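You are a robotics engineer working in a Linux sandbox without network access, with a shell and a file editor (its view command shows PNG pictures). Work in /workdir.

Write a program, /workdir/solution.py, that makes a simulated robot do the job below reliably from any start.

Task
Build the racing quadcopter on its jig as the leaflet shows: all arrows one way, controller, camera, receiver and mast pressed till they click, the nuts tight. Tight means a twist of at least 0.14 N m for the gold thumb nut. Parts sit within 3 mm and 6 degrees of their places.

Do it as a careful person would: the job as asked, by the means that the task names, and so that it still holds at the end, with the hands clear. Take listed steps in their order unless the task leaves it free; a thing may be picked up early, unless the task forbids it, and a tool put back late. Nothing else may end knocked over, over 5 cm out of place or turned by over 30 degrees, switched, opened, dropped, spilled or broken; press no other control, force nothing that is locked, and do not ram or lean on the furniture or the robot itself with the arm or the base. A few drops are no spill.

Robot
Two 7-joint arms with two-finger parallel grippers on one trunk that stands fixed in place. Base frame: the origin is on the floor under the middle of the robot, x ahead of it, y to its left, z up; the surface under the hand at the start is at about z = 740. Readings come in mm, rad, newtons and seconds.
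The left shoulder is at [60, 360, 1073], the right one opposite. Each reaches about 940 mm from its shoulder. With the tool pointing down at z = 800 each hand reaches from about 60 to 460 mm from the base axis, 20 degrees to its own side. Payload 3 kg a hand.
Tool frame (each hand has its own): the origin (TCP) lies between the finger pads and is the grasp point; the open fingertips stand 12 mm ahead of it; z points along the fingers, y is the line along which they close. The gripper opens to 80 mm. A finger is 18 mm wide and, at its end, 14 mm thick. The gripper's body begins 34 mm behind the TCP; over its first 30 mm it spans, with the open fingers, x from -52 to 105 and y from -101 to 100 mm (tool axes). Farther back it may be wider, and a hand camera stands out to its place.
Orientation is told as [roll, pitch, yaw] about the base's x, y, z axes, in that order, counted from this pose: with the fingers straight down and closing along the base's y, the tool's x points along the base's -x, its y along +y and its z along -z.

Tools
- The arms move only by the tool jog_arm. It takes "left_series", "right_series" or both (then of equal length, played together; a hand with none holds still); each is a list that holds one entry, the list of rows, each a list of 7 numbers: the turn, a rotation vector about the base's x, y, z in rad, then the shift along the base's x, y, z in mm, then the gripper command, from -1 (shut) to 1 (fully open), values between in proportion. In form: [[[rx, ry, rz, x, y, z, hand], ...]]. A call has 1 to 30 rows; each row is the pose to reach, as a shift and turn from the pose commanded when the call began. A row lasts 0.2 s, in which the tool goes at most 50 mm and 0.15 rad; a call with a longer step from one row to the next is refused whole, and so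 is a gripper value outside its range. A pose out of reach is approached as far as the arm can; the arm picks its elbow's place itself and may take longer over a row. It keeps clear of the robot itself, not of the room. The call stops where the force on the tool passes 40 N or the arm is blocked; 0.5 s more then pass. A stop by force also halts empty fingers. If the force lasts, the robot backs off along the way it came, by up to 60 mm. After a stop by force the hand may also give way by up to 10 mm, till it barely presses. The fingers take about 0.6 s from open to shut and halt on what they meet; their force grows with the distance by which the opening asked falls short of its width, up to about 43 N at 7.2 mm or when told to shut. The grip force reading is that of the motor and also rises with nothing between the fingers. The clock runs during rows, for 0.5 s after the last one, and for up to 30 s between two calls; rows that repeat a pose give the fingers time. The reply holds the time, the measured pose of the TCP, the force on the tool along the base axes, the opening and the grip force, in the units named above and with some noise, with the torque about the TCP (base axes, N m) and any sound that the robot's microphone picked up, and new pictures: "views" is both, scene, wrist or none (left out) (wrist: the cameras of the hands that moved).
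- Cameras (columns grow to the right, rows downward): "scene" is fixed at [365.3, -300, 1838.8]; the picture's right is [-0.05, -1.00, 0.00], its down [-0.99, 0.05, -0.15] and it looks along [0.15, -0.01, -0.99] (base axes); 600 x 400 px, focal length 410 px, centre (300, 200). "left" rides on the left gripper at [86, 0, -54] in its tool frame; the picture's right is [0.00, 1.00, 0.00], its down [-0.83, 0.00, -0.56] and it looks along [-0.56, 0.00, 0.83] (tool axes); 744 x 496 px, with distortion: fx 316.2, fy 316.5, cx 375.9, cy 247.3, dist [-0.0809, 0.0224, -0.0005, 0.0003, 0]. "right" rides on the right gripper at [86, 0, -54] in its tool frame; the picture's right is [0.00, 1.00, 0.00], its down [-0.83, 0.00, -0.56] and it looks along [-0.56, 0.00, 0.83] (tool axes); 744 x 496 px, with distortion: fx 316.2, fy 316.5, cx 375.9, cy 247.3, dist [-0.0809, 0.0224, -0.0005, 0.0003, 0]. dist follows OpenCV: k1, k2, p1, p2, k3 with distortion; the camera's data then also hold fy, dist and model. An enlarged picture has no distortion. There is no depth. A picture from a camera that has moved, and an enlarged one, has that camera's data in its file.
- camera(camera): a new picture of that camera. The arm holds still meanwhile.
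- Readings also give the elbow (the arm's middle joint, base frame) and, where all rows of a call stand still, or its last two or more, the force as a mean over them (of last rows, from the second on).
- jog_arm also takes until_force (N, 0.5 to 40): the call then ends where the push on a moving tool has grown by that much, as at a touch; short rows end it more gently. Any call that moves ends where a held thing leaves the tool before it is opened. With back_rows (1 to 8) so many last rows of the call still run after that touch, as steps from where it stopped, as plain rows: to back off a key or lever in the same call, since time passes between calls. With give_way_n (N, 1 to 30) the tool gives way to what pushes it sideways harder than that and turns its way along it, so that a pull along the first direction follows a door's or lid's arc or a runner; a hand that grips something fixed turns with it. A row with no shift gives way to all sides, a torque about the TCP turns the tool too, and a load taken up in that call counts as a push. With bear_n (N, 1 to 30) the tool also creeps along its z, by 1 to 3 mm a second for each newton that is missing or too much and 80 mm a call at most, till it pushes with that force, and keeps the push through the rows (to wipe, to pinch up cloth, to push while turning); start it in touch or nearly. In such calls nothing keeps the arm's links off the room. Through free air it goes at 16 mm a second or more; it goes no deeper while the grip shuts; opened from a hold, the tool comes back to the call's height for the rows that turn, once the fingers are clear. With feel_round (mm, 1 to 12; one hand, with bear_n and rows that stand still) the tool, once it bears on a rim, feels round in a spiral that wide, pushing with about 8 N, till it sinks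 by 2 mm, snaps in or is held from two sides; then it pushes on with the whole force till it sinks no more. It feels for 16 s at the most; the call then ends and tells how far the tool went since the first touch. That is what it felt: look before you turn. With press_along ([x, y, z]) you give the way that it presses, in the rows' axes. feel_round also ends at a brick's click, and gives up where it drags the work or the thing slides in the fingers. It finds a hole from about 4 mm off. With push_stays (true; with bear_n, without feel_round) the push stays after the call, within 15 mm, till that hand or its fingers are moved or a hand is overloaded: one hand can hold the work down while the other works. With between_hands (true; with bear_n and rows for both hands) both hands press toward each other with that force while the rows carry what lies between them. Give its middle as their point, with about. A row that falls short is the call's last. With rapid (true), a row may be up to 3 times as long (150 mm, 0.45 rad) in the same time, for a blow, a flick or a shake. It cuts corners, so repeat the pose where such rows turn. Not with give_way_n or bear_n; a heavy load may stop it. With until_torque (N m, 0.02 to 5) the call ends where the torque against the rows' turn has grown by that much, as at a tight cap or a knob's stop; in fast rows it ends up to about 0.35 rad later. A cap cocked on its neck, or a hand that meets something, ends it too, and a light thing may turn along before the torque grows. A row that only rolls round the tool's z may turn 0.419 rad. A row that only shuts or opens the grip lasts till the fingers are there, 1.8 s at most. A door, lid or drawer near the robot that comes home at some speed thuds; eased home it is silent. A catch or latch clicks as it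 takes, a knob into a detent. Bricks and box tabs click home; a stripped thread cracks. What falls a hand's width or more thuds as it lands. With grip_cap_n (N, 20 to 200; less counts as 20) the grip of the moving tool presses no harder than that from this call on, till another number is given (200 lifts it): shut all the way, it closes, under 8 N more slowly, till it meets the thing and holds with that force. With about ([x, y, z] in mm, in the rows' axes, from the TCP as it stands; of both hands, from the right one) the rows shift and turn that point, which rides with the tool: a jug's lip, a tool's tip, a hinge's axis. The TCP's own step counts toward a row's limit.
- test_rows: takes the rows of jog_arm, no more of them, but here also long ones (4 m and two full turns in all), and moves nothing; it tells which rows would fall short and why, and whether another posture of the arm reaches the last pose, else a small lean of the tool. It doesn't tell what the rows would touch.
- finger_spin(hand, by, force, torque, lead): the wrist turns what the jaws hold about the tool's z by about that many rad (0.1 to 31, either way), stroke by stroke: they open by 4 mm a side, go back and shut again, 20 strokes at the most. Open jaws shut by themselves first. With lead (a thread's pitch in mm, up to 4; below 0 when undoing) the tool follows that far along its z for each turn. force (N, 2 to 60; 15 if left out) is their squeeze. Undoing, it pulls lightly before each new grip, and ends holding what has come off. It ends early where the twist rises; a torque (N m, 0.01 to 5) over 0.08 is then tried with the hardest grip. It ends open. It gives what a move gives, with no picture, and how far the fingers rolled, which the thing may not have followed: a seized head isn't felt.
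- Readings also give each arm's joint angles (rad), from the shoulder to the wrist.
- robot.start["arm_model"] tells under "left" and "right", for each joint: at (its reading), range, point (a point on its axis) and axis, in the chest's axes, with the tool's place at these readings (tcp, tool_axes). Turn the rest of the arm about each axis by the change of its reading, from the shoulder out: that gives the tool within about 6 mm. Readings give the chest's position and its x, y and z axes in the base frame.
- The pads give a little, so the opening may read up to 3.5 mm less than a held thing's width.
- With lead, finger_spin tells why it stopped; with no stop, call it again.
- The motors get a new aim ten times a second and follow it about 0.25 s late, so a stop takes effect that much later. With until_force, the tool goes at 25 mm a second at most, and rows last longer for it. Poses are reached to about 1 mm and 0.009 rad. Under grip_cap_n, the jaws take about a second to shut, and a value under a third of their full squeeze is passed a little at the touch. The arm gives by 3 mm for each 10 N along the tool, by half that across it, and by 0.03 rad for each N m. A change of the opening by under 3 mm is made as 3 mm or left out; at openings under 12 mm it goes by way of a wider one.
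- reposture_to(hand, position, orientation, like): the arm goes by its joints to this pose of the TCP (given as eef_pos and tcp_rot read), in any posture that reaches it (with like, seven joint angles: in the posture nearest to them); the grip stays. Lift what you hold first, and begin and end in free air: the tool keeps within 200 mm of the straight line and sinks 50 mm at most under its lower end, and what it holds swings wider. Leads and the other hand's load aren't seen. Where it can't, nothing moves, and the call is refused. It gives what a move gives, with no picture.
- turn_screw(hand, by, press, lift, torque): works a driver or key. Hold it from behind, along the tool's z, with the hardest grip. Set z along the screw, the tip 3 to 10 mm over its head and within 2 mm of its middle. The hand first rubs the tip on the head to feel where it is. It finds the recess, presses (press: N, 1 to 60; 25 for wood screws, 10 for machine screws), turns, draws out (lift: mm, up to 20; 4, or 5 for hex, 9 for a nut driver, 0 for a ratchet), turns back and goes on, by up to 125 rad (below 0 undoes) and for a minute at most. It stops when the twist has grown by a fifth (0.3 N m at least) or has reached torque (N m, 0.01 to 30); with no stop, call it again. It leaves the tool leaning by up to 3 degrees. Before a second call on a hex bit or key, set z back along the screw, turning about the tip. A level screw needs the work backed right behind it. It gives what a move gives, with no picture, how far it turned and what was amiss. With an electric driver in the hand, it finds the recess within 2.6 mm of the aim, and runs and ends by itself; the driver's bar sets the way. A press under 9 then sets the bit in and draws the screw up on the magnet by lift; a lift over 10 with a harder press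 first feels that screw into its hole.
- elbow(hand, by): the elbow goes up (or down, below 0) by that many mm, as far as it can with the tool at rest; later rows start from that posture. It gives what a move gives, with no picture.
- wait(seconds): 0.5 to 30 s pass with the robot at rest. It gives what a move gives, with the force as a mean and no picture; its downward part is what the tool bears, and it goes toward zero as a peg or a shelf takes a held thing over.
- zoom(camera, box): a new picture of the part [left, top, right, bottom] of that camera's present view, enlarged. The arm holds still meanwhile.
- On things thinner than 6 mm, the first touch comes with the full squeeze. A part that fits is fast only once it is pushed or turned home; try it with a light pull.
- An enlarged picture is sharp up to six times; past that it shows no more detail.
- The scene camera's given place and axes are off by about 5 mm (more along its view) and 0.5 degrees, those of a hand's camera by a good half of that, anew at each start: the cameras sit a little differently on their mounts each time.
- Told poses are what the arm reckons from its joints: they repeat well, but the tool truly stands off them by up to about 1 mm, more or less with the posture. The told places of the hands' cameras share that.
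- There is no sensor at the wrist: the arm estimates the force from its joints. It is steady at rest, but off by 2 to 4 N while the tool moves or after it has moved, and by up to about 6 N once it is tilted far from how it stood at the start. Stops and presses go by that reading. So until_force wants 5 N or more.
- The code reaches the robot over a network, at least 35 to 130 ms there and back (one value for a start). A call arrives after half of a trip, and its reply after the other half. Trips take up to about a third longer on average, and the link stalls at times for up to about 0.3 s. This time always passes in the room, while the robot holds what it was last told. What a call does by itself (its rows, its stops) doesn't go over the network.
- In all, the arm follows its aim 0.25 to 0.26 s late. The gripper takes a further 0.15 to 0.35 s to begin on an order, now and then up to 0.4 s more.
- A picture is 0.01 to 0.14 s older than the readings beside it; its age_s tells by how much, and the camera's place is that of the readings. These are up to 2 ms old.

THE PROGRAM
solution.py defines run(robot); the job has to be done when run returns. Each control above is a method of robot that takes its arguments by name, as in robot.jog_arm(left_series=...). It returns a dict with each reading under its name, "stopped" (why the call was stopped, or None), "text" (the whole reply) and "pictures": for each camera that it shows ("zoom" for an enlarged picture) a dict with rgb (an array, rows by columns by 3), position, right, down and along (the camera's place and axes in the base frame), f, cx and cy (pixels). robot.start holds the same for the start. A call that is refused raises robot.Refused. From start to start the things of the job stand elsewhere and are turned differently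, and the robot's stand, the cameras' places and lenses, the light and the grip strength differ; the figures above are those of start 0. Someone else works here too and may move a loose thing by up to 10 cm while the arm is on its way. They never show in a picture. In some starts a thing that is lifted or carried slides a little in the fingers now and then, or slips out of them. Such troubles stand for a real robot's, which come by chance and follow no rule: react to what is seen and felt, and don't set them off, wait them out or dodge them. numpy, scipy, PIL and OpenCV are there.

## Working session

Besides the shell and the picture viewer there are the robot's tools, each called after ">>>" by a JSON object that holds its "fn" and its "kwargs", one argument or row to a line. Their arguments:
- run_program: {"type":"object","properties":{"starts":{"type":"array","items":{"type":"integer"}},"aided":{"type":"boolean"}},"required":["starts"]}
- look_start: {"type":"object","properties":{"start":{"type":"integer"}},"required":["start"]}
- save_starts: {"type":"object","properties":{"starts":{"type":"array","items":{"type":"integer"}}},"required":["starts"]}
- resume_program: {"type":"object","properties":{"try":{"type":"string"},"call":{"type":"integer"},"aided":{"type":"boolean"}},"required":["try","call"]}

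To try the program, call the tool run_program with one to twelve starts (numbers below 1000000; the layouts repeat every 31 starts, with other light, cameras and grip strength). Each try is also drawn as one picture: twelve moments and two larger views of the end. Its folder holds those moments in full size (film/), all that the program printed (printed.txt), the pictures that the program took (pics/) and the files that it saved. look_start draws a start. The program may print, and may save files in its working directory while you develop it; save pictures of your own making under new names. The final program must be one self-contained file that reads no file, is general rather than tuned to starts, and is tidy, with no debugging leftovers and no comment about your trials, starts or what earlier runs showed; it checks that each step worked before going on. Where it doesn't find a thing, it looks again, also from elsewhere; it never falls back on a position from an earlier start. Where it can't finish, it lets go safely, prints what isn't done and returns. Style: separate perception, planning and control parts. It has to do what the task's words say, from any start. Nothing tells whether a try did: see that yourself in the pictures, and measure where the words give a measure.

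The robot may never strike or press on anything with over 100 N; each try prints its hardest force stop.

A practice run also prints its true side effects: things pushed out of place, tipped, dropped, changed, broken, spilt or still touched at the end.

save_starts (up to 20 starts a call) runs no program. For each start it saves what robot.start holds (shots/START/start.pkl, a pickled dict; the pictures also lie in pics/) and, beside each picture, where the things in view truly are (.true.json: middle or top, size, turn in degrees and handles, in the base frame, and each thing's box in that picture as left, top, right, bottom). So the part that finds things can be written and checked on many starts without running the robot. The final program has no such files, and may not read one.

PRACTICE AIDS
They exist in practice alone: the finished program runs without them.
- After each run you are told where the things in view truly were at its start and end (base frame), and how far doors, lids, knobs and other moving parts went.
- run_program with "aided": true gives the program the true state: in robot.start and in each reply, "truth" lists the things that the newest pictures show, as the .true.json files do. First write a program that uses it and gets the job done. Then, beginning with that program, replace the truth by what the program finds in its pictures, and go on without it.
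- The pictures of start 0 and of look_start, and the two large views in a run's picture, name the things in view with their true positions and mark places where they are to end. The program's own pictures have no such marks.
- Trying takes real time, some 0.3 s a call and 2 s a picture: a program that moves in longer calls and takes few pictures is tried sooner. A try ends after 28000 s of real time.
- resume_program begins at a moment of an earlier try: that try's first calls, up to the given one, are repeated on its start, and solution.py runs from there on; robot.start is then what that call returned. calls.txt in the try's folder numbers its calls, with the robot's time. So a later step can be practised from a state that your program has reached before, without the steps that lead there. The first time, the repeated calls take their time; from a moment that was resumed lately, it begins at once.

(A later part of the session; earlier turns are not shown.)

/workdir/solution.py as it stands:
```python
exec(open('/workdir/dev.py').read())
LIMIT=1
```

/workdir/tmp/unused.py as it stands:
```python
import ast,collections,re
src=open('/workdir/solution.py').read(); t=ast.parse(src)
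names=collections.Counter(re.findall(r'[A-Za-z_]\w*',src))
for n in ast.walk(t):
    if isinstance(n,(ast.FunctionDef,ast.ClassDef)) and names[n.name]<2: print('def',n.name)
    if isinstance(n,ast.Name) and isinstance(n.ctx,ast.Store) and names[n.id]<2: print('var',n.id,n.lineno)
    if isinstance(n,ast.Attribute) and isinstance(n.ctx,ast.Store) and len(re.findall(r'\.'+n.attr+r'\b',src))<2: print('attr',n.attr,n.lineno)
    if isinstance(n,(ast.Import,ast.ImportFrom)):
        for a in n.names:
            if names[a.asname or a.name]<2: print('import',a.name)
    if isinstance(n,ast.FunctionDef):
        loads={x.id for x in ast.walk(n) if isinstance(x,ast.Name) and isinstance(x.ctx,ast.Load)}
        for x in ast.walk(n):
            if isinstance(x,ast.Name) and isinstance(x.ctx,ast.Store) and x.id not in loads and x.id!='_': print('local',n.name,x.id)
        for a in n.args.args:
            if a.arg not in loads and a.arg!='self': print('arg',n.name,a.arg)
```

>>> {"fn": "run_program", "kwargs": {
  "starts": [237,251,254,255,257,259,261,262,265,268,270,271],
  "aided": true
}}

```text
start 237: the program ran to its end; ended at 310 s after 211 calls; force stops 0; side effects: none; picture: runs/039_start237/film.png
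truly, at the start (base frame, mm): bottom plate middle [860.0, -11.0, 766.0], turned 93.0 degrees; orange motor arm middle [454.0, -269.0, 757.0], turned 98.0 degrees; orange motor arm middle [358.0, -442.0, 757.0], turned 119.0 degrees; white motor arm middle [520.0, -542.0, 757.0], turned -78.0 degrees; white motor arm middle [764.0, -545.0, 757.0], turned 82.0 degrees; grey deck plate middle [514.0, -18.0, 763.0], turned 92.0 degrees; blue power board middle [816.0, -665.0, 744.0], turned 86.0 degrees; purple standoff middle [700.0, 36.0, 755.0], turned 55.0 degrees; purple standoff middle [685.0, -243.0, 761.0], turned -87.0 degrees; purple standoff middle [789.0, 101.0, 755.0], turned 107.0 degrees; top plate middle [680.0, -114.0, 761.0], turned -47.0 degrees; red flight controller middle [582.0, -671.0, 745.0], turned 80.0 degrees; yellow nose camera middle [701.0, -571.0, 749.0], turned 149.0 degrees; green tail receiver middle [446.0, -404.0, 748.0], turned -46.0 degrees; white compass mast middle [750.0, 23.0, 762.0], turned -99.0 degrees; gold thumb nut middle [875.0, -670.0, 746.0], turned 71.0 degrees
truly, at the end (base frame, mm): bottom plate middle [650.0, -322.0, 784.0], turned -90.0 degrees; orange motor arm middle [454.0, -269.0, 757.0], turned 98.0 degrees; orange motor arm middle [416.0, -590.0, 757.0], turned 138.0 degrees; white motor arm middle [520.0, -542.0, 757.0], turned -78.0 degrees; white motor arm middle [764.0, -545.0, 757.0], turned 82.0 degrees; grey deck plate middle [514.0, -18.0, 763.0], turned 92.0 degrees; blue power board middle [707.0, -652.0, 744.0], turned 83.0 degrees; purple standoff middle [700.0, 36.0, 755.0], turned 55.0 degrees; purple standoff middle [347.0, -22.0, 755.0], turned 136.0 degrees; purple standoff middle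 [460.0, -145.0, 755.0], turned -86.0 degrees; purple standoff middle [789.0, 101.0, 755.0], turned 107.0 degrees; top plate middle [680.0, -114.0, 761.0], turned -47.0 degrees; red flight controller middle [582.0, -671.0, 745.0], turned 80.0 degrees; yellow nose camera middle [701.0, -571.0, 749.0], turned 149.0 degrees; green tail receiver middle [446.0, -404.0, 748.0], turned -46.0 degrees; white compass mast middle [750.0, 23.0, 762.0], turned -99.0 degrees
161 dropped orange arm [ 369. -558.  797.]

start 251: the program ran to its end; ended at 257 s after 185 calls; force stops 0; side effects: none; picture: runs/039_start251/film.png
truly, at the start (base frame, mm): bottom plate middle [740.0, 97.0, 781.0], turned -99.0 degrees; orange motor arm middle [719.0, -382.0, 757.0], turned 82.0 degrees; orange motor arm middle [594.0, -390.0, 757.0], turned -66.0 degrees; white motor arm middle [726.0, -267.0, 757.0], turned -173.0 degrees; white motor arm middle [430.0, -363.0, 757.0], turned 49.0 degrees; grey deck plate middle [430.0, 96.0, 751.0], turned 107.0 degrees; blue power board middle [461.0, -477.0, 744.0], turned 71.0 degrees; purple standoff middle [505.0, -41.0, 755.0], turned -50.0 degrees; purple standoff middle [842.0, 271.0, 755.0], turned -135.0 degrees; purple standoff middle [713.0, -167.0, 761.0], turned 45.0 degrees; purple standoff middle [430.0, 287.0, 755.0], turned -129.0 degrees; top plate middle [466.0, -153.0, 749.0], turned -172.0 degrees; red flight controller middle [822.0, -391.0, 745.0], turned 92.0 degrees; yellow nose camera middle [415.0, -244.0, 749.0], turned -47.0 degrees; green tail receiver middle [717.0, -483.0, 748.0], turned 168.0 degrees; white compass mast middle [784.0, 241.0, 762.0], turned -154.0 degrees
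truly, at the end (base frame, mm): bottom plate middle [650.0, -122.0, 784.0], turned -90.0 degrees; orange motor arm middle [386.0, -55.0, 757.0], turned -174.0 degrees; orange motor arm middle [594.0, -390.0, 757.0], turned -66.0 degrees; white motor arm middle [430.0, -363.0, 757.0], turned 49.0 degrees; grey deck plate middle [430.0, 96.0, 751.0], turned 107.0 degrees; blue power board middle [461.0, -477.0, 744.0], turned 71.0 degrees; purple standoff middle [505.0, -41.0, 755.0], turned -50.0 degrees; purple standoff middle [842.0, 271.0, 755.0], turned -135.0 degrees; purple standoff middle [645.0, -340.0, 755.0], turned 45.0 degrees; purple standoff middle [430.0, 287.0, 755.0], turned -129.0 degrees; top plate middle [466.0, -153.0, 749.0], turned -172.0 degrees; red flight controller middle [822.0, -391.0, 745.0], turned 92.0 degrees; yellow nose camera middle [415.0, -244.0, 749.0], turned -47.0 degrees; green tail receiver middle [717.0, -483.0, 748.0], turned 168.0 degrees; white compass mast middle [784.0, 241.0, 762.0], turned -154.0 degrees; gold thumb nut middle [533.0, -269.0, 746.0], turned -175.0 degrees

start 254: the program ran to its end; ended at 329 s after 237 calls; force stops 0; side effects: none; picture: runs/039_start254/film.png
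truly, at the start (base frame, mm): bottom plate middle [735.0, 103.0, 781.0], turned -94.0 degrees; orange motor arm middle [646.0, -367.0, 757.0], turned -81.0 degrees; orange motor arm middle [436.0, -324.0, 757.0], turned -63.0 degrees; white motor arm middle [516.0, -333.0, 757.0], turned -89.0 degrees; white motor arm middle [707.0, -339.0, 757.0], turned -91.0 degrees; grey deck plate middle [518.0, -128.0, 756.0], turned -134.0 degrees; blue power board middle [903.0, -404.0, 744.0], turned 159.0 degrees; purple standoff middle [678.0, -94.0, 761.0], turned 27.0 degrees; purple standoff middle [804.0, 180.0, 755.0], turned -161.0 degrees; purple standoff middle [872.0, 182.0, 755.0], turned -15.0 degrees; purple standoff middle [405.0, 81.0, 755.0], turned 112.0 degrees; top plate middle [609.0, 115.0, 761.0], turned 50.0 degrees; red flight controller middle [548.0, -484.0, 745.0], turned -12.0 degrees; yellow nose camera middle [758.0, -326.0, 749.0], turned -162.0 degrees; green tail receiver middle [675.0, -505.0, 748.0], turned 20.0 degrees; white compass mast middle [823.0, 271.0, 762.0], turned -22.0 degrees
truly, at the end (base frame, mm): bottom plate middle [650.0, -122.0, 784.0], turned -90.0 degrees; orange motor arm middle [646.0, -367.0, 757.0], turned -81.0 degrees; orange motor arm middle [384.0, -6.0, 757.0], turned -108.0 degrees; white motor arm middle [516.0, -333.0, 757.0], turned -89.0 degrees; white motor arm middle [707.0, -339.0, 757.0], turned -91.0 degrees; grey deck plate middle [425.0, -125.0, 751.0], turned -134.0 degrees; blue power board middle [828.0, -422.0, 744.0], turned 164.0 degrees; purple standoff middle [475.0, -195.0, 755.0], turned 27.0 degrees; purple standoff middle [804.0, 180.0, 755.0], turned -161.0 degrees; purple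 standoff middle [872.0, 182.0, 755.0], turned -15.0 degrees; purple standoff middle [405.0, 81.0, 755.0], turned 112.0 degrees; top plate middle [609.0, 116.0, 761.0], turned 49.0 degrees; red flight controller middle [548.0, -484.0, 745.0], turned -12.0 degrees; yellow nose camera middle [758.0, -326.0, 749.0], turned -162.0 degrees; green tail receiver middle [603.0, -432.0, 748.0], turned 40.0 degrees; white compass mast middle [823.0, 271.0, 762.0], turned -22.0 degrees
278 dropped bottom plate [649. 110. 804.]

start 255: the program ran to its end; ended at 231 s after 169 calls; force stops 0; side effects: none; picture: runs/039_start255/film.png
truly, at the start (base frame, mm): bottom plate middle [733.0, 102.0, 781.0], turned -103.0 degrees; orange motor arm middle [645.0, -350.0, 757.0], turned -90.0 degrees; orange motor arm middle [542.0, -450.0, 757.0], turned 139.0 degrees; white motor arm middle [447.0, -227.0, 757.0], turned 93.0 degrees; white motor arm middle [695.0, -317.0, 757.0], turned 87.0 degrees; grey deck plate middle [454.0, 219.0, 751.0], turned -63.0 degrees; blue power board middle [901.0, -459.0, 744.0], turned 127.0 degrees; purple standoff middle [451.0, 73.0, 755.0], turned -19.0 degrees; purple standoff middle [504.0, -8.0, 755.0], turned 147.0 degrees; purple standoff middle [606.0, -63.0, 761.0], turned 104.0 degrees; purple standoff middle [512.0, -101.0, 755.0], turned 46.0 degrees; top plate middle [617.0, 82.0, 761.0], turned 105.0 degrees; red flight controller middle [781.0, -305.0, 745.0], turned -119.0 degrees; yellow nose camera middle [712.0, -474.0, 749.0], turned -162.0 degrees; green tail receiver middle [386.0, -277.0, 748.0], turned -92.0 degrees; white compass mast middle [863.0, 201.0, 762.0], turned -96.0 degrees
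truly, at the end (base frame, mm): bottom plate middle [650.0, -123.0, 784.0], turned -90.0 degrees; orange motor arm middle [645.0, -350.0, 757.0], turned -90.0 degrees; orange motor arm middle [542.0, -450.0, 757.0], turned 139.0 degrees; white motor arm middle [447.0, -227.0, 757.0], turned 93.0 degrees; white motor arm middle [389.0, -5.0, 757.0], turned 98.0 degrees; grey deck plate middle [454.0, 219.0, 751.0], turned -63.0 degrees; blue power board middle [809.0, -425.0, 744.0], turned 133.0 degrees; purple standoff middle [451.0, 73.0, 755.0], turned -19.0 degrees; purple standoff middle [504.0, -8.0, 755.0], turned 147.0 degrees; purple standoff middle [464.0, -60.0, 755.0], turned 106.0 degrees; purple standoff middle [512.0, -101.0, 755.0], turned 46.0 degrees; top plate middle [617.0, 82.0, 761.0], turned 105.0 degrees; red flight controller middle [781.0, -305.0, 745.0], turned -119.0 degrees; yellow nose camera middle [712.0, -474.0, 749.0], turned -162.0 degrees; green tail receiver middle [386.0, -277.0, 748.0], turned -92.0 degrees; white compass mast middle [863.0, 201.0, 762.0], turned -96.0 degrees

start 257: the program ran to its end; ended at 285 s after 204 calls; force stops 0; side effects: none; picture: runs/039_start257/film.png
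truly, at the start (base frame, mm): bottom plate middle [759.0, -4.0, 781.0], turned -93.0 degrees; orange motor arm middle [642.0, -433.0, 757.0], turned 87.0 degrees; orange motor arm middle [425.0, -447.0, 757.0], turned 158.0 degrees; white motor arm middle [560.0, -459.0, 757.0], turned -87.0 degrees; white motor arm middle [696.0, -453.0, 757.0], turned -91.0 degrees; grey deck plate middle [525.0, 45.0, 766.0], turned 172.0 degrees; blue power board middle [754.0, -388.0, 744.0], turned 91.0 degrees; purple standoff middle [468.0, -17.0, 755.0], turned 90.0 degrees; purple standoff middle [600.0, 177.0, 755.0], turned 148.0 degrees; purple standoff middle [772.0, -121.0, 746.0], turned -89.0 degrees; purple standoff middle [393.0, -107.0, 755.0], turned -35.0 degrees; top plate middle [667.0, -22.0, 761.0], turned 86.0 degrees; red flight controller middle [720.0, -573.0, 745.0], turned -68.0 degrees; yellow nose camera middle [937.0, -480.0, 749.0], turned -55.0 degrees; green tail receiver middle [526.0, -570.0, 748.0], turned -39.0 degrees; white compass mast middle [430.0, 173.0, 762.0], turned -121.0 degrees
truly, at the end (base frame, mm): bottom plate middle [650.0, -222.0, 784.0], turned -90.0 degrees; orange motor arm middle [384.0, -24.0, 757.0], turned 157.0 degrees; orange motor arm middle [425.0, -447.0, 757.0], turned 158.0 degrees; white motor arm middle [560.0, -459.0, 757.0], turned -87.0 degrees; white motor arm middle [696.0, -453.0, 757.0], turned -91.0 degrees; grey deck plate middle [525.0, 45.0, 766.0], turned 172.0 degrees; blue power board middle [754.0, -388.0, 744.0], turned 91.0 degrees; purple standoff middle [468.0, -17.0, 755.0], turned 90.0 degrees; purple standoff middle [600.0, 177.0, 755.0], turned 148.0 degrees; purple standoff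 middle [489.0, -390.0, 755.0], turned -82.0 degrees; purple standoff middle [393.0, -107.0, 755.0], turned -35.0 degrees; top plate middle [667.0, -22.0, 761.0], turned 86.0 degrees; red flight controller middle [720.0, -573.0, 745.0], turned -68.0 degrees; yellow nose camera middle [843.0, -470.0, 749.0], turned -39.0 degrees; green tail receiver middle [526.0, -570.0, 748.0], turned -39.0 degrees; white compass mast middle [430.0, 173.0, 762.0], turned -121.0 degrees

start 259: the program ran to its end; ended at 359 s after 252 calls; force stops 0; side effects: none; picture: runs/039_start259/film.png
truly, at the start (base frame, mm): bottom plate middle [736.0, 104.0, 776.0], turned 149.0 degrees; orange motor arm middle [641.0, -455.0, 757.0], turned -90.0 degrees; orange motor arm middle [505.0, -461.0, 757.0], turned 86.0 degrees; white motor arm middle [566.0, -477.0, 757.0], turned -96.0 degrees; white motor arm middle [702.0, -482.0, 757.0], turned -100.0 degrees; grey deck plate middle [457.0, -164.0, 751.0], turned 49.0 degrees; blue power board middle [934.0, -501.0, 744.0], turned -161.0 degrees; purple standoff middle [588.0, -176.0, 761.0], turned 81.0 degrees; purple standoff middle [380.0, 172.0, 755.0], turned 61.0 degrees; purple standoff middle [431.0, 59.0, 755.0], turned -149.0 degrees; purple standoff middle [802.0, 191.0, 755.0], turned 105.0 degrees; top plate middle [508.0, 53.0, 756.0], turned 91.0 degrees; red flight controller middle [870.0, -581.0, 745.0], turned 120.0 degrees; yellow nose camera middle [482.0, -298.0, 749.0], turned 130.0 degrees; green tail receiver middle [366.0, -302.0, 748.0], turned 30.0 degrees; white compass mast middle [865.0, 66.0, 762.0], turned 1.0 degrees
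truly, at the end (base frame, mm): bottom plate middle [650.0, -222.0, 784.0], turned -90.0 degrees; orange motor arm middle [641.0, -455.0, 757.0], turned -90.0 degrees; orange motor arm middle [461.0, -469.0, 757.0], turned -164.0 degrees; white motor arm middle [566.0, -477.0, 757.0], turned -96.0 degrees; white motor arm middle [471.0, -387.0, 757.0], turned -158.0 degrees; grey deck plate middle [457.0, -164.0, 751.0], turned 49.0 degrees; blue power board middle [833.0, -489.0, 744.0], turned -154.0 degrees; purple standoff middle [445.0, -55.0, 755.0], turned 80.0 degrees; purple standoff middle [380.0, 172.0, 755.0], turned 61.0 degrees; purple standoff middle [431.0, 59.0, 755.0], turned -149.0 degrees; purple standoff middle [802.0, 191.0, 755.0], turned 105.0 degrees; top plate middle [508.0, 53.0, 756.0], turned 91.0 degrees; red flight controller middle [781.0, -537.0, 745.0], turned 144.0 degrees; yellow nose camera middle [509.0, -241.0, 749.0], turned 138.0 degrees; green tail receiver middle [366.0, -302.0, 748.0], turned 30.0 degrees; white compass mast middle [865.0, 66.0, 762.0], turned 1.0 degrees
94 dropped controller [ 856. -578.  860.]
312 dropped bottom plate [383.  -6. 765.]

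start 261: the program ran to its end; ended at 186 s after 133 calls; force stops 0; side effects: none; picture: runs/039_start261/film.png
truly, at the start (base frame, mm): bottom plate middle [740.0, 91.0, 781.0], turned -90.0 degrees; orange motor arm middle [511.0, -391.0, 757.0], turned 137.0 degrees; orange motor arm middle [507.0, -154.0, 757.0], turned 107.0 degrees; white motor arm middle [772.0, -130.0, 757.0], turned -84.0 degrees; white motor arm middle [644.0, -409.0, 757.0], turned 83.0 degrees; grey deck plate middle [607.0, 254.0, 760.0], turned -9.0 degrees; blue power board middle [772.0, -383.0, 744.0], turned -87.0 degrees; purple standoff middle [433.0, 31.0, 755.0], turned -71.0 degrees; purple standoff middle [418.0, -51.0, 755.0], turned -30.0 degrees; purple standoff middle [870.0, 149.0, 755.0], turned 13.0 degrees; top plate middle [645.0, 90.0, 761.0], turned -90.0 degrees; red flight controller middle [915.0, -362.0, 745.0], turned 124.0 degrees; yellow nose camera middle [749.0, -480.0, 749.0], turned 177.0 degrees; green tail receiver middle [365.0, -431.0, 748.0], turned 147.0 degrees; white compass mast middle [812.0, 268.0, 762.0], turned -40.0 degrees; gold thumb nut middle [550.0, -278.0, 746.0], turned 70.0 degrees
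truly, at the end (base frame, mm): bottom plate middle [650.0, -122.0, 784.0], turned -90.0 degrees; orange motor arm middle [511.0, -391.0, 757.0], turned 137.0 degrees; orange motor arm middle [507.0, -154.0, 757.0], turned 107.0 degrees; white motor arm middle [772.0, -130.0, 757.0], turned -84.0 degrees; white motor arm middle [650.0, -385.0, 757.0], turned -132.0 degrees; grey deck plate middle [607.0, 254.0, 760.0], turned -9.0 degrees; blue power board middle [772.0, -383.0, 744.0], turned -87.0 degrees; purple standoff middle [433.0, 31.0, 755.0], turned -71.0 degrees; purple standoff middle [418.0, -51.0, 755.0], turned -30.0 degrees; purple standoff middle [870.0, 149.0, 755.0], turned 13.0 degrees; top plate middle [645.0, 90.0, 761.0], turned -90.0 degrees; red flight controller middle [880.0, -402.0, 745.0], turned 136.0 degrees; yellow nose camera middle [749.0, -480.0, 749.0], turned 177.0 degrees; green tail receiver middle [365.0, -431.0, 748.0], turned 147.0 degrees; white compass mast middle [812.0, 268.0, 762.0], turned -40.0 degrees; gold thumb nut middle [550.0, -278.0, 746.0], turned 70.0 degrees

start 262: the program ran to its end; ended at 237 s after 177 calls; force stops 0; side effects: none; picture: runs/039_start262/film.png
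truly, at the start (base frame, mm): bottom plate middle [724.0, 126.0, 781.0], turned 163.0 degrees; orange motor arm middle [808.0, -460.0, 757.0], turned -27.0 degrees; orange motor arm middle [352.0, -346.0, 757.0], turned 45.0 degrees; white motor arm middle [616.0, -373.0, 757.0], turned -103.0 degrees; white motor arm middle [894.0, -368.0, 757.0], turned -3.0 degrees; grey deck plate middle [580.0, 126.0, 766.0], turned -93.0 degrees; blue power board middle [718.0, -313.0, 744.0], turned 98.0 degrees; purple standoff middle [395.0, 78.0, 755.0], turned -97.0 degrees; purple standoff middle [473.0, 112.0, 755.0], turned -155.0 degrees; purple standoff middle [754.0, 280.0, 755.0], turned 10.0 degrees; purple standoff middle [411.0, 281.0, 755.0], turned -35.0 degrees; top plate middle [518.0, -63.0, 751.0], turned 152.0 degrees; red flight controller middle [469.0, -190.0, 745.0], turned 174.0 degrees; yellow nose camera middle [522.0, -296.0, 749.0], turned -73.0 degrees; green tail receiver middle [684.0, -483.0, 748.0], turned 160.0 degrees; white compass mast middle [863.0, 169.0, 762.0], turned 107.0 degrees
truly, at the end (base frame, mm): bottom plate middle [650.0, -123.0, 784.0], turned -90.0 degrees; orange motor arm middle [808.0, -460.0, 757.0], turned -27.0 degrees; orange motor arm middle [352.0, -346.0, 757.0], turned 45.0 degrees; white motor arm middle [616.0, -373.0, 757.0], turned -103.0 degrees; white motor arm middle [489.0, -409.0, 757.0], turned -62.0 degrees; grey deck plate middle [580.0, 126.0, 766.0], turned -93.0 degrees; blue power board middle [718.0, -313.0, 744.0], turned 98.0 degrees; purple standoff middle [395.0, 78.0, 755.0], turned -97.0 degrees; purple standoff middle [473.0, 112.0, 755.0], turned -155.0 degrees; purple standoff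 middle [754.0, 280.0, 755.0], turned 10.0 degrees; purple standoff middle [411.0, 281.0, 755.0], turned -35.0 degrees; top plate middle [425.0, -59.0, 746.0], turned 152.0 degrees; red flight controller middle [469.0, -190.0, 745.0], turned 174.0 degrees; yellow nose camera middle [522.0, -296.0, 749.0], turned -73.0 degrees; green tail receiver middle [684.0, -483.0, 748.0], turned 160.0 degrees; white compass mast middle [863.0, 169.0, 762.0], turned 107.0 degrees
143 refused right [ 720. -365. 1008.] [ 722. -234.  992.]

start 265: the program ran to its end; ended at 245 s after 171 calls; force stops 0; side effects: none; picture: runs/039_start265/film.png
truly, at the start (base frame, mm): bottom plate middle [527.0, -118.0, 771.0], turned -128.0 degrees; orange motor arm middle [648.0, -340.0, 757.0], turned -93.0 degrees; orange motor arm middle [473.0, -383.0, 757.0], turned -168.0 degrees; white motor arm middle [693.0, -484.0, 757.0], turned -5.0 degrees; white motor arm middle [747.0, -375.0, 757.0], turned 144.0 degrees; grey deck plate middle [442.0, 115.0, 751.0], turned -105.0 degrees; blue power board middle [865.0, -451.0, 744.0], turned -89.0 degrees; purple standoff middle [609.0, 186.0, 755.0], turned 17.0 degrees; purple standoff middle [622.0, 284.0, 755.0], turned -66.0 degrees; top plate middle [715.0, 71.0, 759.0], turned 6.0 degrees; red flight controller middle [545.0, -460.0, 745.0], turned -53.0 degrees; yellow nose camera middle [341.0, -202.0, 749.0], turned -129.0 degrees; green tail receiver middle [520.0, -521.0, 748.0], turned -177.0 degrees; white compass mast middle [874.0, 224.0, 762.0], turned 69.0 degrees; gold thumb nut middle [521.0, -246.0, 746.0], turned -160.0 degrees; gold thumb nut middle [792.0, -114.0, 746.0], turned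 -16.0 degrees
truly, at the end (base frame, mm): bottom plate middle [650.0, -122.0, 784.0], turned -90.0 degrees; orange motor arm middle [648.0, -340.0, 757.0], turned -93.0 degrees; orange motor arm middle [399.0, -126.0, 757.0], turned -119.0 degrees; white motor arm middle [693.0, -484.0, 757.0], turned -5.0 degrees; white motor arm middle [747.0, -375.0, 757.0], turned 144.0 degrees; grey deck plate middle [442.0, 115.0, 751.0], turned -105.0 degrees; blue power board middle [490.0, -316.0, 744.0], turned -45.0 degrees; purple standoff middle [609.0, 186.0, 755.0], turned 17.0 degrees; purple standoff middle [622.0, 284.0, 755.0], turned -66.0 degrees; top plate middle [715.0, 71.0, 759.0], turned 6.0 degrees; red flight controller middle [545.0, -460.0, 745.0], turned -53.0 degrees; yellow nose camera middle [341.0, -202.0, 749.0], turned -129.0 degrees; green tail receiver middle [462.0, -432.0, 748.0], turned -149.0 degrees; white compass mast middle [874.0, 224.0, 762.0], turned 69.0 degrees; gold thumb nut middle [521.0, -246.0, 746.0], turned -160.0 degrees; gold thumb nut middle [480.0, 1.0, 746.0], turned -17.0 degrees
169 dropped power board [ 866. -456.  772.]
188 travel right no route [ 856. -446.  788.] [ 484. -321.  766.]

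start 268: the program ran to its end; ended at 286 s after 194 calls; force stops 0; side effects: none; picture: runs/039_start268/film.png
truly, at the start (base frame, mm): bottom plate middle [860.0, -11.0, 766.0], turned 93.0 degrees; orange motor arm middle [454.0, -269.0, 757.0], turned 98.0 degrees; orange motor arm middle [358.0, -442.0, 757.0], turned 119.0 degrees; white motor arm middle [520.0, -542.0, 757.0], turned -78.0 degrees; white motor arm middle [764.0, -545.0, 757.0], turned 82.0 degrees; grey deck plate middle [514.0, -18.0, 763.0], turned 92.0 degrees; blue power board middle [816.0, -665.0, 744.0], turned 86.0 degrees; purple standoff middle [700.0, 36.0, 755.0], turned 55.0 degrees; purple standoff middle [347.0, -22.0, 755.0], turned 136.0 degrees; purple standoff middle [685.0, -243.0, 761.0], turned -87.0 degrees; purple standoff middle [789.0, 101.0, 755.0], turned 107.0 degrees; top plate middle [680.0, -114.0, 761.0], turned -47.0 degrees; red flight controller middle [582.0, -671.0, 745.0], turned 80.0 degrees; yellow nose camera middle [701.0, -571.0, 749.0], turned 149.0 degrees; green tail receiver middle [446.0, -404.0, 748.0], turned -46.0 degrees; white compass mast middle [750.0, 23.0, 762.0], turned -99.0 degrees
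truly, at the end (base frame, mm): bottom plate middle [650.0, -323.0, 784.0], turned -90.0 degrees; orange motor arm middle [454.0, -269.0, 757.0], turned 98.0 degrees; orange motor arm middle [415.0, -585.0, 757.0], turned 140.0 degrees; white motor arm middle [520.0, -542.0, 757.0], turned -78.0 degrees; white motor arm middle [764.0, -545.0, 757.0], turned 82.0 degrees; grey deck plate middle [514.0, -18.0, 763.0], turned 92.0 degrees; blue power board middle [707.0, -651.0, 744.0], turned 83.0 degrees; purple standoff middle [700.0, 36.0, 755.0], turned 55.0 degrees; purple standoff middle [347.0, -22.0, 755.0], turned 136.0 degrees; purple standoff middle [459.0, -145.0, 755.0], turned -86.0 degrees; purple standoff middle [789.0, 101.0, 755.0], turned 107.0 degrees; top plate middle [680.0, -114.0, 761.0], turned -47.0 degrees; red flight controller middle [582.0, -671.0, 745.0], turned 80.0 degrees; yellow nose camera middle [701.0, -571.0, 749.0], turned 149.0 degrees; green tail receiver middle [446.0, -404.0, 748.0], turned -46.0 degrees; white compass mast middle [750.0, 23.0, 762.0], turned -99.0 degrees

start 270: the program ran to its end; ended at 270 s after 197 calls; force stops 0; side effects: none; picture: runs/039_start270/film.png
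truly, at the start (base frame, mm): bottom plate middle [768.0, -43.0, 781.0], turned -94.0 degrees; orange motor arm middle [691.0, -517.0, 757.0], turned -83.0 degrees; orange motor arm middle [489.0, -187.0, 757.0], turned 59.0 degrees; white motor arm middle [635.0, -500.0, 757.0], turned -90.0 degrees; white motor arm middle [770.0, -501.0, 757.0], turned -103.0 degrees; grey deck plate middle [550.0, -25.0, 762.0], turned 34.0 degrees; blue power board middle [897.0, -565.0, 744.0], turned -120.0 degrees; purple standoff middle [656.0, -337.0, 761.0], turned -50.0 degrees; purple standoff middle [819.0, 63.0, 755.0], turned 5.0 degrees; purple standoff middle [688.0, 117.0, 761.0], turned 129.0 degrees; purple standoff middle [774.0, 71.0, 755.0], turned 52.0 degrees; top plate middle [673.0, -36.0, 761.0], turned -94.0 degrees; red flight controller middle [427.0, -623.0, 745.0], turned 110.0 degrees; yellow nose camera middle [483.0, -418.0, 749.0], turned -87.0 degrees; green tail receiver middle [877.0, -642.0, 748.0], turned -149.0 degrees; white compass mast middle [876.0, -9.0, 762.0], turned 5.0 degrees
truly, at the end (base frame, mm): bottom plate middle [700.0, -272.0, 784.0], turned -90.0 degrees; orange motor arm middle [691.0, -517.0, 757.0], turned -83.0 degrees; orange motor arm middle [455.0, -230.0, 757.0], turned -167.0 degrees; white motor arm middle [635.0, -500.0, 757.0], turned -90.0 degrees; white motor arm middle [770.0, -501.0, 757.0], turned -103.0 degrees; grey deck plate middle [550.0, -25.0, 762.0], turned 34.0 degrees; blue power board middle [480.0, -505.0, 744.0], turned -120.0 degrees; purple standoff middle [525.0, -300.0, 755.0], turned -50.0 degrees; purple standoff middle [819.0, 63.0, 755.0], turned 5.0 degrees; purple standoff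 middle [688.0, 117.0, 761.0], turned 129.0 degrees; purple standoff middle [774.0, 71.0, 755.0], turned 52.0 degrees; top plate middle [673.0, -36.0, 761.0], turned -94.0 degrees; red flight controller middle [427.0, -623.0, 745.0], turned 110.0 degrees; yellow nose camera middle [483.0, -418.0, 749.0], turned -87.0 degrees; green tail receiver middle [554.0, -535.0, 748.0], turned -119.0 degrees; white compass mast middle [436.0, -119.0, 762.0], turned -25.0 degrees

start 271: the program ran to its end; ended at 278 s after 183 calls; force stops 0; side effects: none; picture: runs/039_start271/film.png
truly, at the start (base frame, mm): bottom plate middle [740.0, -10.0, 781.0], turned -101.0 degrees; orange motor arm middle [637.0, -468.0, 757.0], turned -92.0 degrees; orange motor arm middle [472.0, -205.0, 757.0], turned 73.0 degrees; white motor arm middle [576.0, -439.0, 757.0], turned 93.0 degrees; white motor arm middle [747.0, -434.0, 757.0], turned 75.0 degrees; grey deck plate middle [432.0, 7.0, 751.0], turned -2.0 degrees; blue power board middle [713.0, -571.0, 744.0], turned -169.0 degrees; purple standoff middle [472.0, 92.0, 755.0], turned -118.0 degrees; purple standoff middle [888.0, 74.0, 755.0], turned 168.0 degrees; purple standoff middle [760.0, 192.0, 755.0], turned -102.0 degrees; purple standoff middle [750.0, 146.0, 755.0], turned 13.0 degrees; top plate middle [646.0, 7.0, 761.0], turned -101.0 degrees; red flight controller middle [490.0, -325.0, 745.0], turned 128.0 degrees; yellow nose camera middle [918.0, -471.0, 749.0], turned 30.0 degrees; green tail receiver middle [324.0, -475.0, 748.0], turned -96.0 degrees; white compass mast middle [834.0, 156.0, 762.0], turned 98.0 degrees
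truly, at the end (base frame, mm): bottom plate middle [650.0, -222.0, 784.0], turned -90.0 degrees; orange motor arm middle [637.0, -468.0, 757.0], turned -92.0 degrees; orange motor arm middle [472.0, -205.0, 757.0], turned 73.0 degrees; white motor arm middle [525.0, -526.0, 757.0], turned 127.0 degrees; white motor arm middle [747.0, -434.0, 757.0], turned 75.0 degrees; grey deck plate middle [432.0, 7.0, 751.0], turned -2.0 degrees; blue power board middle [713.0, -571.0, 744.0], turned -169.0 degrees; purple standoff middle [472.0, 92.0, 755.0], turned -118.0 degrees; purple standoff middle [475.0, -85.0, 755.0], turned 169.0 degrees; purple standoff middle [760.0, 192.0, 755.0], turned -102.0 degrees; purple standoff middle [750.0, 146.0, 755.0], turned 13.0 degrees; top plate middle [646.0, 7.0, 761.0], turned -101.0 degrees; red flight controller middle [490.0, -325.0, 745.0], turned 128.0 degrees; yellow nose camera middle [811.0, -473.0, 749.0], turned 30.0 degrees; green tail receiver middle [324.0, -475.0, 748.0], turned -96.0 degrees; white compass mast middle [834.0, 156.0, 762.0], turned 98.0 degrees
57 not there nut [ 873. -602.  745.]
88 refused left [777. 105. 969.] [ 510.  190. 1002.]
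```

```bash
cd /workdir; for d in runs/039_start*; do echo $d; grep -E " stroke [a-z]|held (orange|white)" $d/log.txt | grep -v blockers | cut -c1-150; done | head -70
```

```text
runs/039_start237
 103.3   held orange arm 0.85 [-0.3  -0.44  0.07  0.11 -0.04 -0.3 ] 0.85 [-0.34 -0.46  0.14  0.15  0.04 -0.26]
 110.6   held orange arm 0.92 [-0.03 -0.03  0.04  0.03  0.03  0.04] 0.91 [-0.05 -0.04  0.05  0.11  0.02  0.15]
 110.6 stroke power board [ 816. -665.  744.] [-113.   14.    0.] 38 678
 126.2   held orange arm 0.87 [ 0.1  -0.02 -0.03 -0.05 -0.07 -0.1 ] 0.87 [ 0.12 -0.02 -0.06 -0.12 -0.15 -0.2 ]
 187.7   held orange arm 0.89 [-0.72  0.4  -0.   -0.09 -0.13  0.36] 0.9 [-0.73  0.4   0.   -0.05 -0.11  0.42]
 199.8   held orange arm 0.89 [0.02 0.01 0.01 0.02 0.1  0.07] 0.89 [0.01 0.01 0.03 0.04 0.16 0.09]
 199.8 stroke nut [ 874. -671.  746.] [-86.  75.   0.] 17 666
 221.9   held orange arm 0.78 [ 0.21  0.6  -0.65 -0.21  0.92  0.45] 0.9 [ 2.31  0.59 -2.18 -0.37  1.87  0.15]
runs/039_start251
  93.8   held orange arm 0.86 [ 0.3  -0.14  0.1   0.08  0.04  0.05] 0.87 [ 0.28 -0.14  0.13  0.14  0.1   0.12]
 101.9   held orange arm 0.93 [-0.29  0.    0.23 -0.   -0.18  0.05] 0.93 [-0.32  0.    0.26  0.01 -0.18  0.06]
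 101.9 stroke nut [ 943. -420.  746.] [-103.  -11.    0.] 26 684
 120.0   held orange arm 0.71 [ 0.64 -0.04 -0.32  0.06  0.41  0.01] 0.89 [ 3.01 -0.04 -2.57 -0.05  2.27 -0.16]
 150.9   held white arm 0.59 [-0.46 -0.02  0.01  0.01 -0.11  0.07] 0.64 [-0.81  0.17  7.96 -0.19  2.78 -0.13]
 155.4   held white arm 0.61 [ 0.23  0.02 -0.11 -0.08 -0.18 -0.03] 0.62 [ 1.59  0.11  9.01 -0.16  4.   -0.07]
 155.4 stroke nut [ 888. -426.  746.] [-90.  -8.   0.] 26 689
 170.2   held white arm 0.59 [-0.64  0.01 -0.23 -0.12 -0.44  0.07] 0.62 [-2.18  0.16 -1.78 -0.38 -1.64  0.1 ]
runs/039_start254
  93.1   held orange arm 0.62 [-0.78  0.01  0.1  -0.13 -0.14  0.11] 0.51 [  0.95 -29.86  -2.78   8.17  -1.48  15.86]
 101.2   held orange arm 0.58 [-0.31 -0.   -0.01  0.03 -0.1  -0.02] 0.61 [ 0.07  0.21  1.36 -0.36  0.66 -0.02]
 101.2 stroke receiver [ 675. -505.  748.] [-76.  85.   0.] 21 494
 122.8   held orange arm 0.61 [-0.28 -0.    0.21  0.03  0.03 -0.08] 0.63 [-1.06 -6.37  0.73  0.96 -0.13  3.95]
 211.5   held orange arm 0.55 [-0.75 -0.03  0.09  0.04 -0.03 -0.01] 0.66 [-1.58  0.07  1.21 -0.09  0.18 -0.02]
 221.2   held orange arm 0.62 [ 0.3   0.02  0.12 -0.05  0.13 -0.05] 0.51 [-1.72 -0.07 -1.09  0.49 -1.29 -0.49]
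 221.2 stroke power board [ 903. -404.  745.] [-88. -19.   0.] 21 688
 236.7   held orange arm 0.63 [-0.19  0.   -0.18 -0.1  -0.12  0.04] 0.64 [-0.62  0.12 -0.46 -0.34 -0.41  0.1 ]
runs/039_start255
 119.4   held white arm 0.57 [-0.26  0.02  0.29  0.    0.24 -0.17] 0.61 [-1.06 -6.54  1.36  1.67  0.47  3.36]
 125.0   held white arm 0.67 [ 0.18 -0.01  0.04  0.    0.09  0.02] 0.58 [-0.01 -3.4   1.82  1.08  0.69  1.66]
 125.0 stroke power board [ 900. -460.  744.] [-106.   42.    0.] 17 683
 145.1   held white arm 0.64 [-0.19 -0.02 -0.25  0.08 -0.2   0.  ] 0.64 [-0.42 -6.76 -0.57  1.92 -0.46  3.55]
runs/039_start257
 197.9   held orange arm 0.86 [ 0.3   0.66 -0.12 -0.38  0.11  0.18] 0.87 [ 0.32  0.68 -0.15 -0.48  0.11  0.08]
 206.7   held orange arm 0.92 [-0.1   0.04  0.08 -0.01  0.    0.02] 0.92 [-0.1   0.04  0.09 -0.02  0.04  0.01]
 206.7 stroke camera [ 935. -480.  750.] [-113.   16.    0.] 21 683
 225.6   held orange arm 0.89 [ 1.67  0.16 -1.29 -0.11  1.43  0.05] 0.9 [ 1.77  0.15 -1.51 -0.16  1.33 -0.  ]
runs/039_start259
 145.1   held orange arm 0.84 [ 0.57  0.08 -0.7  -0.12 -0.   -0.09] 0.88 [ 0.79  0.08 -1.05 -0.27 -0.04 -0.18]
 153.3   held orange arm 0.89 [ 0.17  0.02 -0.34 -0.16  0.05 -0.11] 0.89 [ 0.22  0.02 -0.42 -0.31 -0.12 -0.22]
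 153.3 stroke controller [ 873. -554.  744.] [-111.   26.    0.] 21 683
 173.4   held orange arm 0.73 [ 0.24 -0.61 -0.21  0.23  0.16 -0.19] 0.84 [ 2.41 -0.49 -2.59  0.12  1.73 -0.21]
 213.8   held white arm 0.85 [ 0.25  0.06 -0.27  0.03 -0.06 -0.1 ] 0.85 [ 0.29  0.06 -0.33  0.04 -0.05 -0.1 ]
 219.7   held white arm 0.84 [ 0.11 -0.04 -0.08 -0.09 -0.01  0.04] 0.84 [ 0.12 -0.04 -0.09 -0.17 -0.01  0.06]
 247.4   held white arm 0.89 [ 0.32  0.49 -0.21 -0.26  0.06  0.22] 0.89 [ 0.33  0.49 -0.23 -0.26  0.03  0.23]
 255.2   held white arm 0.89 [-0.09  0.07 -0.04 -0.05 -0.05 -0.  ] 0.89 [-0.09  0.07 -0.05 -0.06 -0.07 -0.01]
 255.2 stroke power board [ 934. -501.  744.] [-113.   18.    0.] 21 684
 270.4   held white arm 0.91 [-3.53  1.84  0.5  -0.93 -2.44  0.96] 0.92 [-3.7   1.91  0.67 -0.99 -2.44  0.89]
runs/039_start261
  68.6   held white arm 0.85 [ 0.14 -0.34  0.06  0.16 -0.02 -0.16] 0.86 [ 0.1  -0.36  0.14  0.22  0.16 -0.07]
  76.5   held white arm 0.82 [-0.19 -0.07  0.08  0.09  0.03  0.06] 0.81 [-0.21 -0.09  0.13  0.18  0.13  0.19]
  76.5 stroke controller [ 915. -363.  745.] [-44. -44.   0.] 26 672
  98.9   held white arm 0.86 [ 0.51 -0.39 -0.66  0.3   0.59 -0.01] 0.86 [ 0.6  -0.38 -0.76  0.26  0.39 -0.09]
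runs/039_start262
runs/039_start265
  78.0   held orange arm 0.72 [ 0.29 -0.01  0.31  0.1   0.38 -0.1 ] 0.58 [ 14.36  56.35  -9.32 -19.81   0.22 -29.78]
  89.6   held orange arm 0.71 [ 0.19  0.01  0.19 -0.05  0.15  0.05] 0.59 [  7.6   42.54  -3.99 -15.02   0.57 -21.22]
  89.6 stroke receiver [ 519. -521.  748.] [-58.  98.   0.] 32 340
 109.3   held orange arm 0.59 [-0.48 -0.01  0.02  0.1  -0.11 -0.1 ] 0.73 [-1.42 -0.04  1.75 -0.01  0.12  0.11]
runs/039_start268
  97.1   held orange arm 0.63 [-0.94 -0.1  -0.2   0.07 -0.32  0.01] 0.71 [-0.15 -0.4  -0.81  0.17 -0.18  0.  ]
 107.0   held orange arm 0.73 [ 0.11  0.08 -0.06  0.01 -0.01  0.05] 0.72 [ 0.13  0.08 -0.09  0.07 -0.02  0.12]
 107.0 stroke power board [ 815. -665.  744.] [-113.   14.    0.] 32 673
 125.8   held orange arm 0.74 [-0.22  0.14 -0.27 -0.02 -0.24  0.01] 0.74 [-0.14  0.1  -0.36  0.05 -0.3  -0.03]
 168.4   held orange arm 0.92 [-0.22 -1.08 -0.48  0.46 -0.09 -0.42] 0.92 [-0.18 -1.09 -0.53  0.45 -0.14 -0.46]
 180.4   held orange arm 0.91 [-0.08  0.03  0.05  0.01 -0.14  0.07] 0.92 [-0.09  0.03  0.07  0.04 -0.13  0.13]
 180.4 stroke nut [ 875. -670.  745.] [-112.   21.    0.] 26 645
 197.2   held orange arm 0.75 [ 0.14  0.46 -0.13 -0.29  0.34  0.06] 0.92 [ 2.67  0.67 -1.47 -0.51  1.7  -0.06]
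runs/039_start270
 124.4   held orange arm 0.88 [ 0.08 -0.22 -0.26  0.03  0.01 -0.11] 0.88 [ 0.11 -0.22 -0.31 -0.03 -0.08 -0.2 ]
```

```bash
cd /workdir; export OMP_NUM_THREADS=1; python3 build.py; wc -l solution.py; awk 'length>120' solution.py | head; python3 tmp/unused.py | head -20; grep -n "log\b\|#dev\|LIMIT\|truth\|open(" solution.py | head; python3 -m pyflakes solution.py 2>/dev/null | head; cat build.py
```

```text
2980 lines; 0 over 120
2980 solution.py
935:    tints = np.log(pixels[:, [0, 2]] / pixels[:, [1]])
1023:        return np.exp(np.log(0.05 + 0.95 * shares) @ self.powers)
"""Makes the self-contained solution.py from src/."""
import glob,re,sys
HEAD='''"""Builds the racing quadcopter on its jig.

The hand cameras find the jig and the parts by laying known shapes over their pictures. Each part is then looked at
from close by, picked up, measured in the fingers, lined up over its pins and lowered; it is pressed till it clicks or
run down its thread till it is tight where the leaflet says so. Parts that are in the way, fallen over or too far off
are first moved to free spots, and parts that go missing are searched for.

The file is laid out as: geometry, the kit, the world, perception, planning, control.
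"""
'''
parts=[]
for f in sorted(glob.glob('/workdir/src/[a-y]_*.py')):
    parts.append(''.join(l for l in open(f) if not l.rstrip().endswith('#dev')).strip('\n'))
text=HEAD+'\n\n\n'.join(parts).replace('SEATS[:LIMIT]','SEATS')+'\n'
assert not re.search(r'(?<![.\w])log[(.]|LIMIT|#dev',text)
compile(text,'solution.py','exec')
open(sys.argv[1] if sys.argv[1:] else '/workdir/solution.py','w').write(text)
print(len(text.splitlines()),'lines;',sum(len(l)> 120 for l in text.splitlines()),'over 120')
```

```bash
cd /workdir; cp solution.py bak/solution_040.py; cp -r src bak/src_040; df -h /workdir | tail -1
```

```text
/dev/vda        252G   18G   65G  22% /
```

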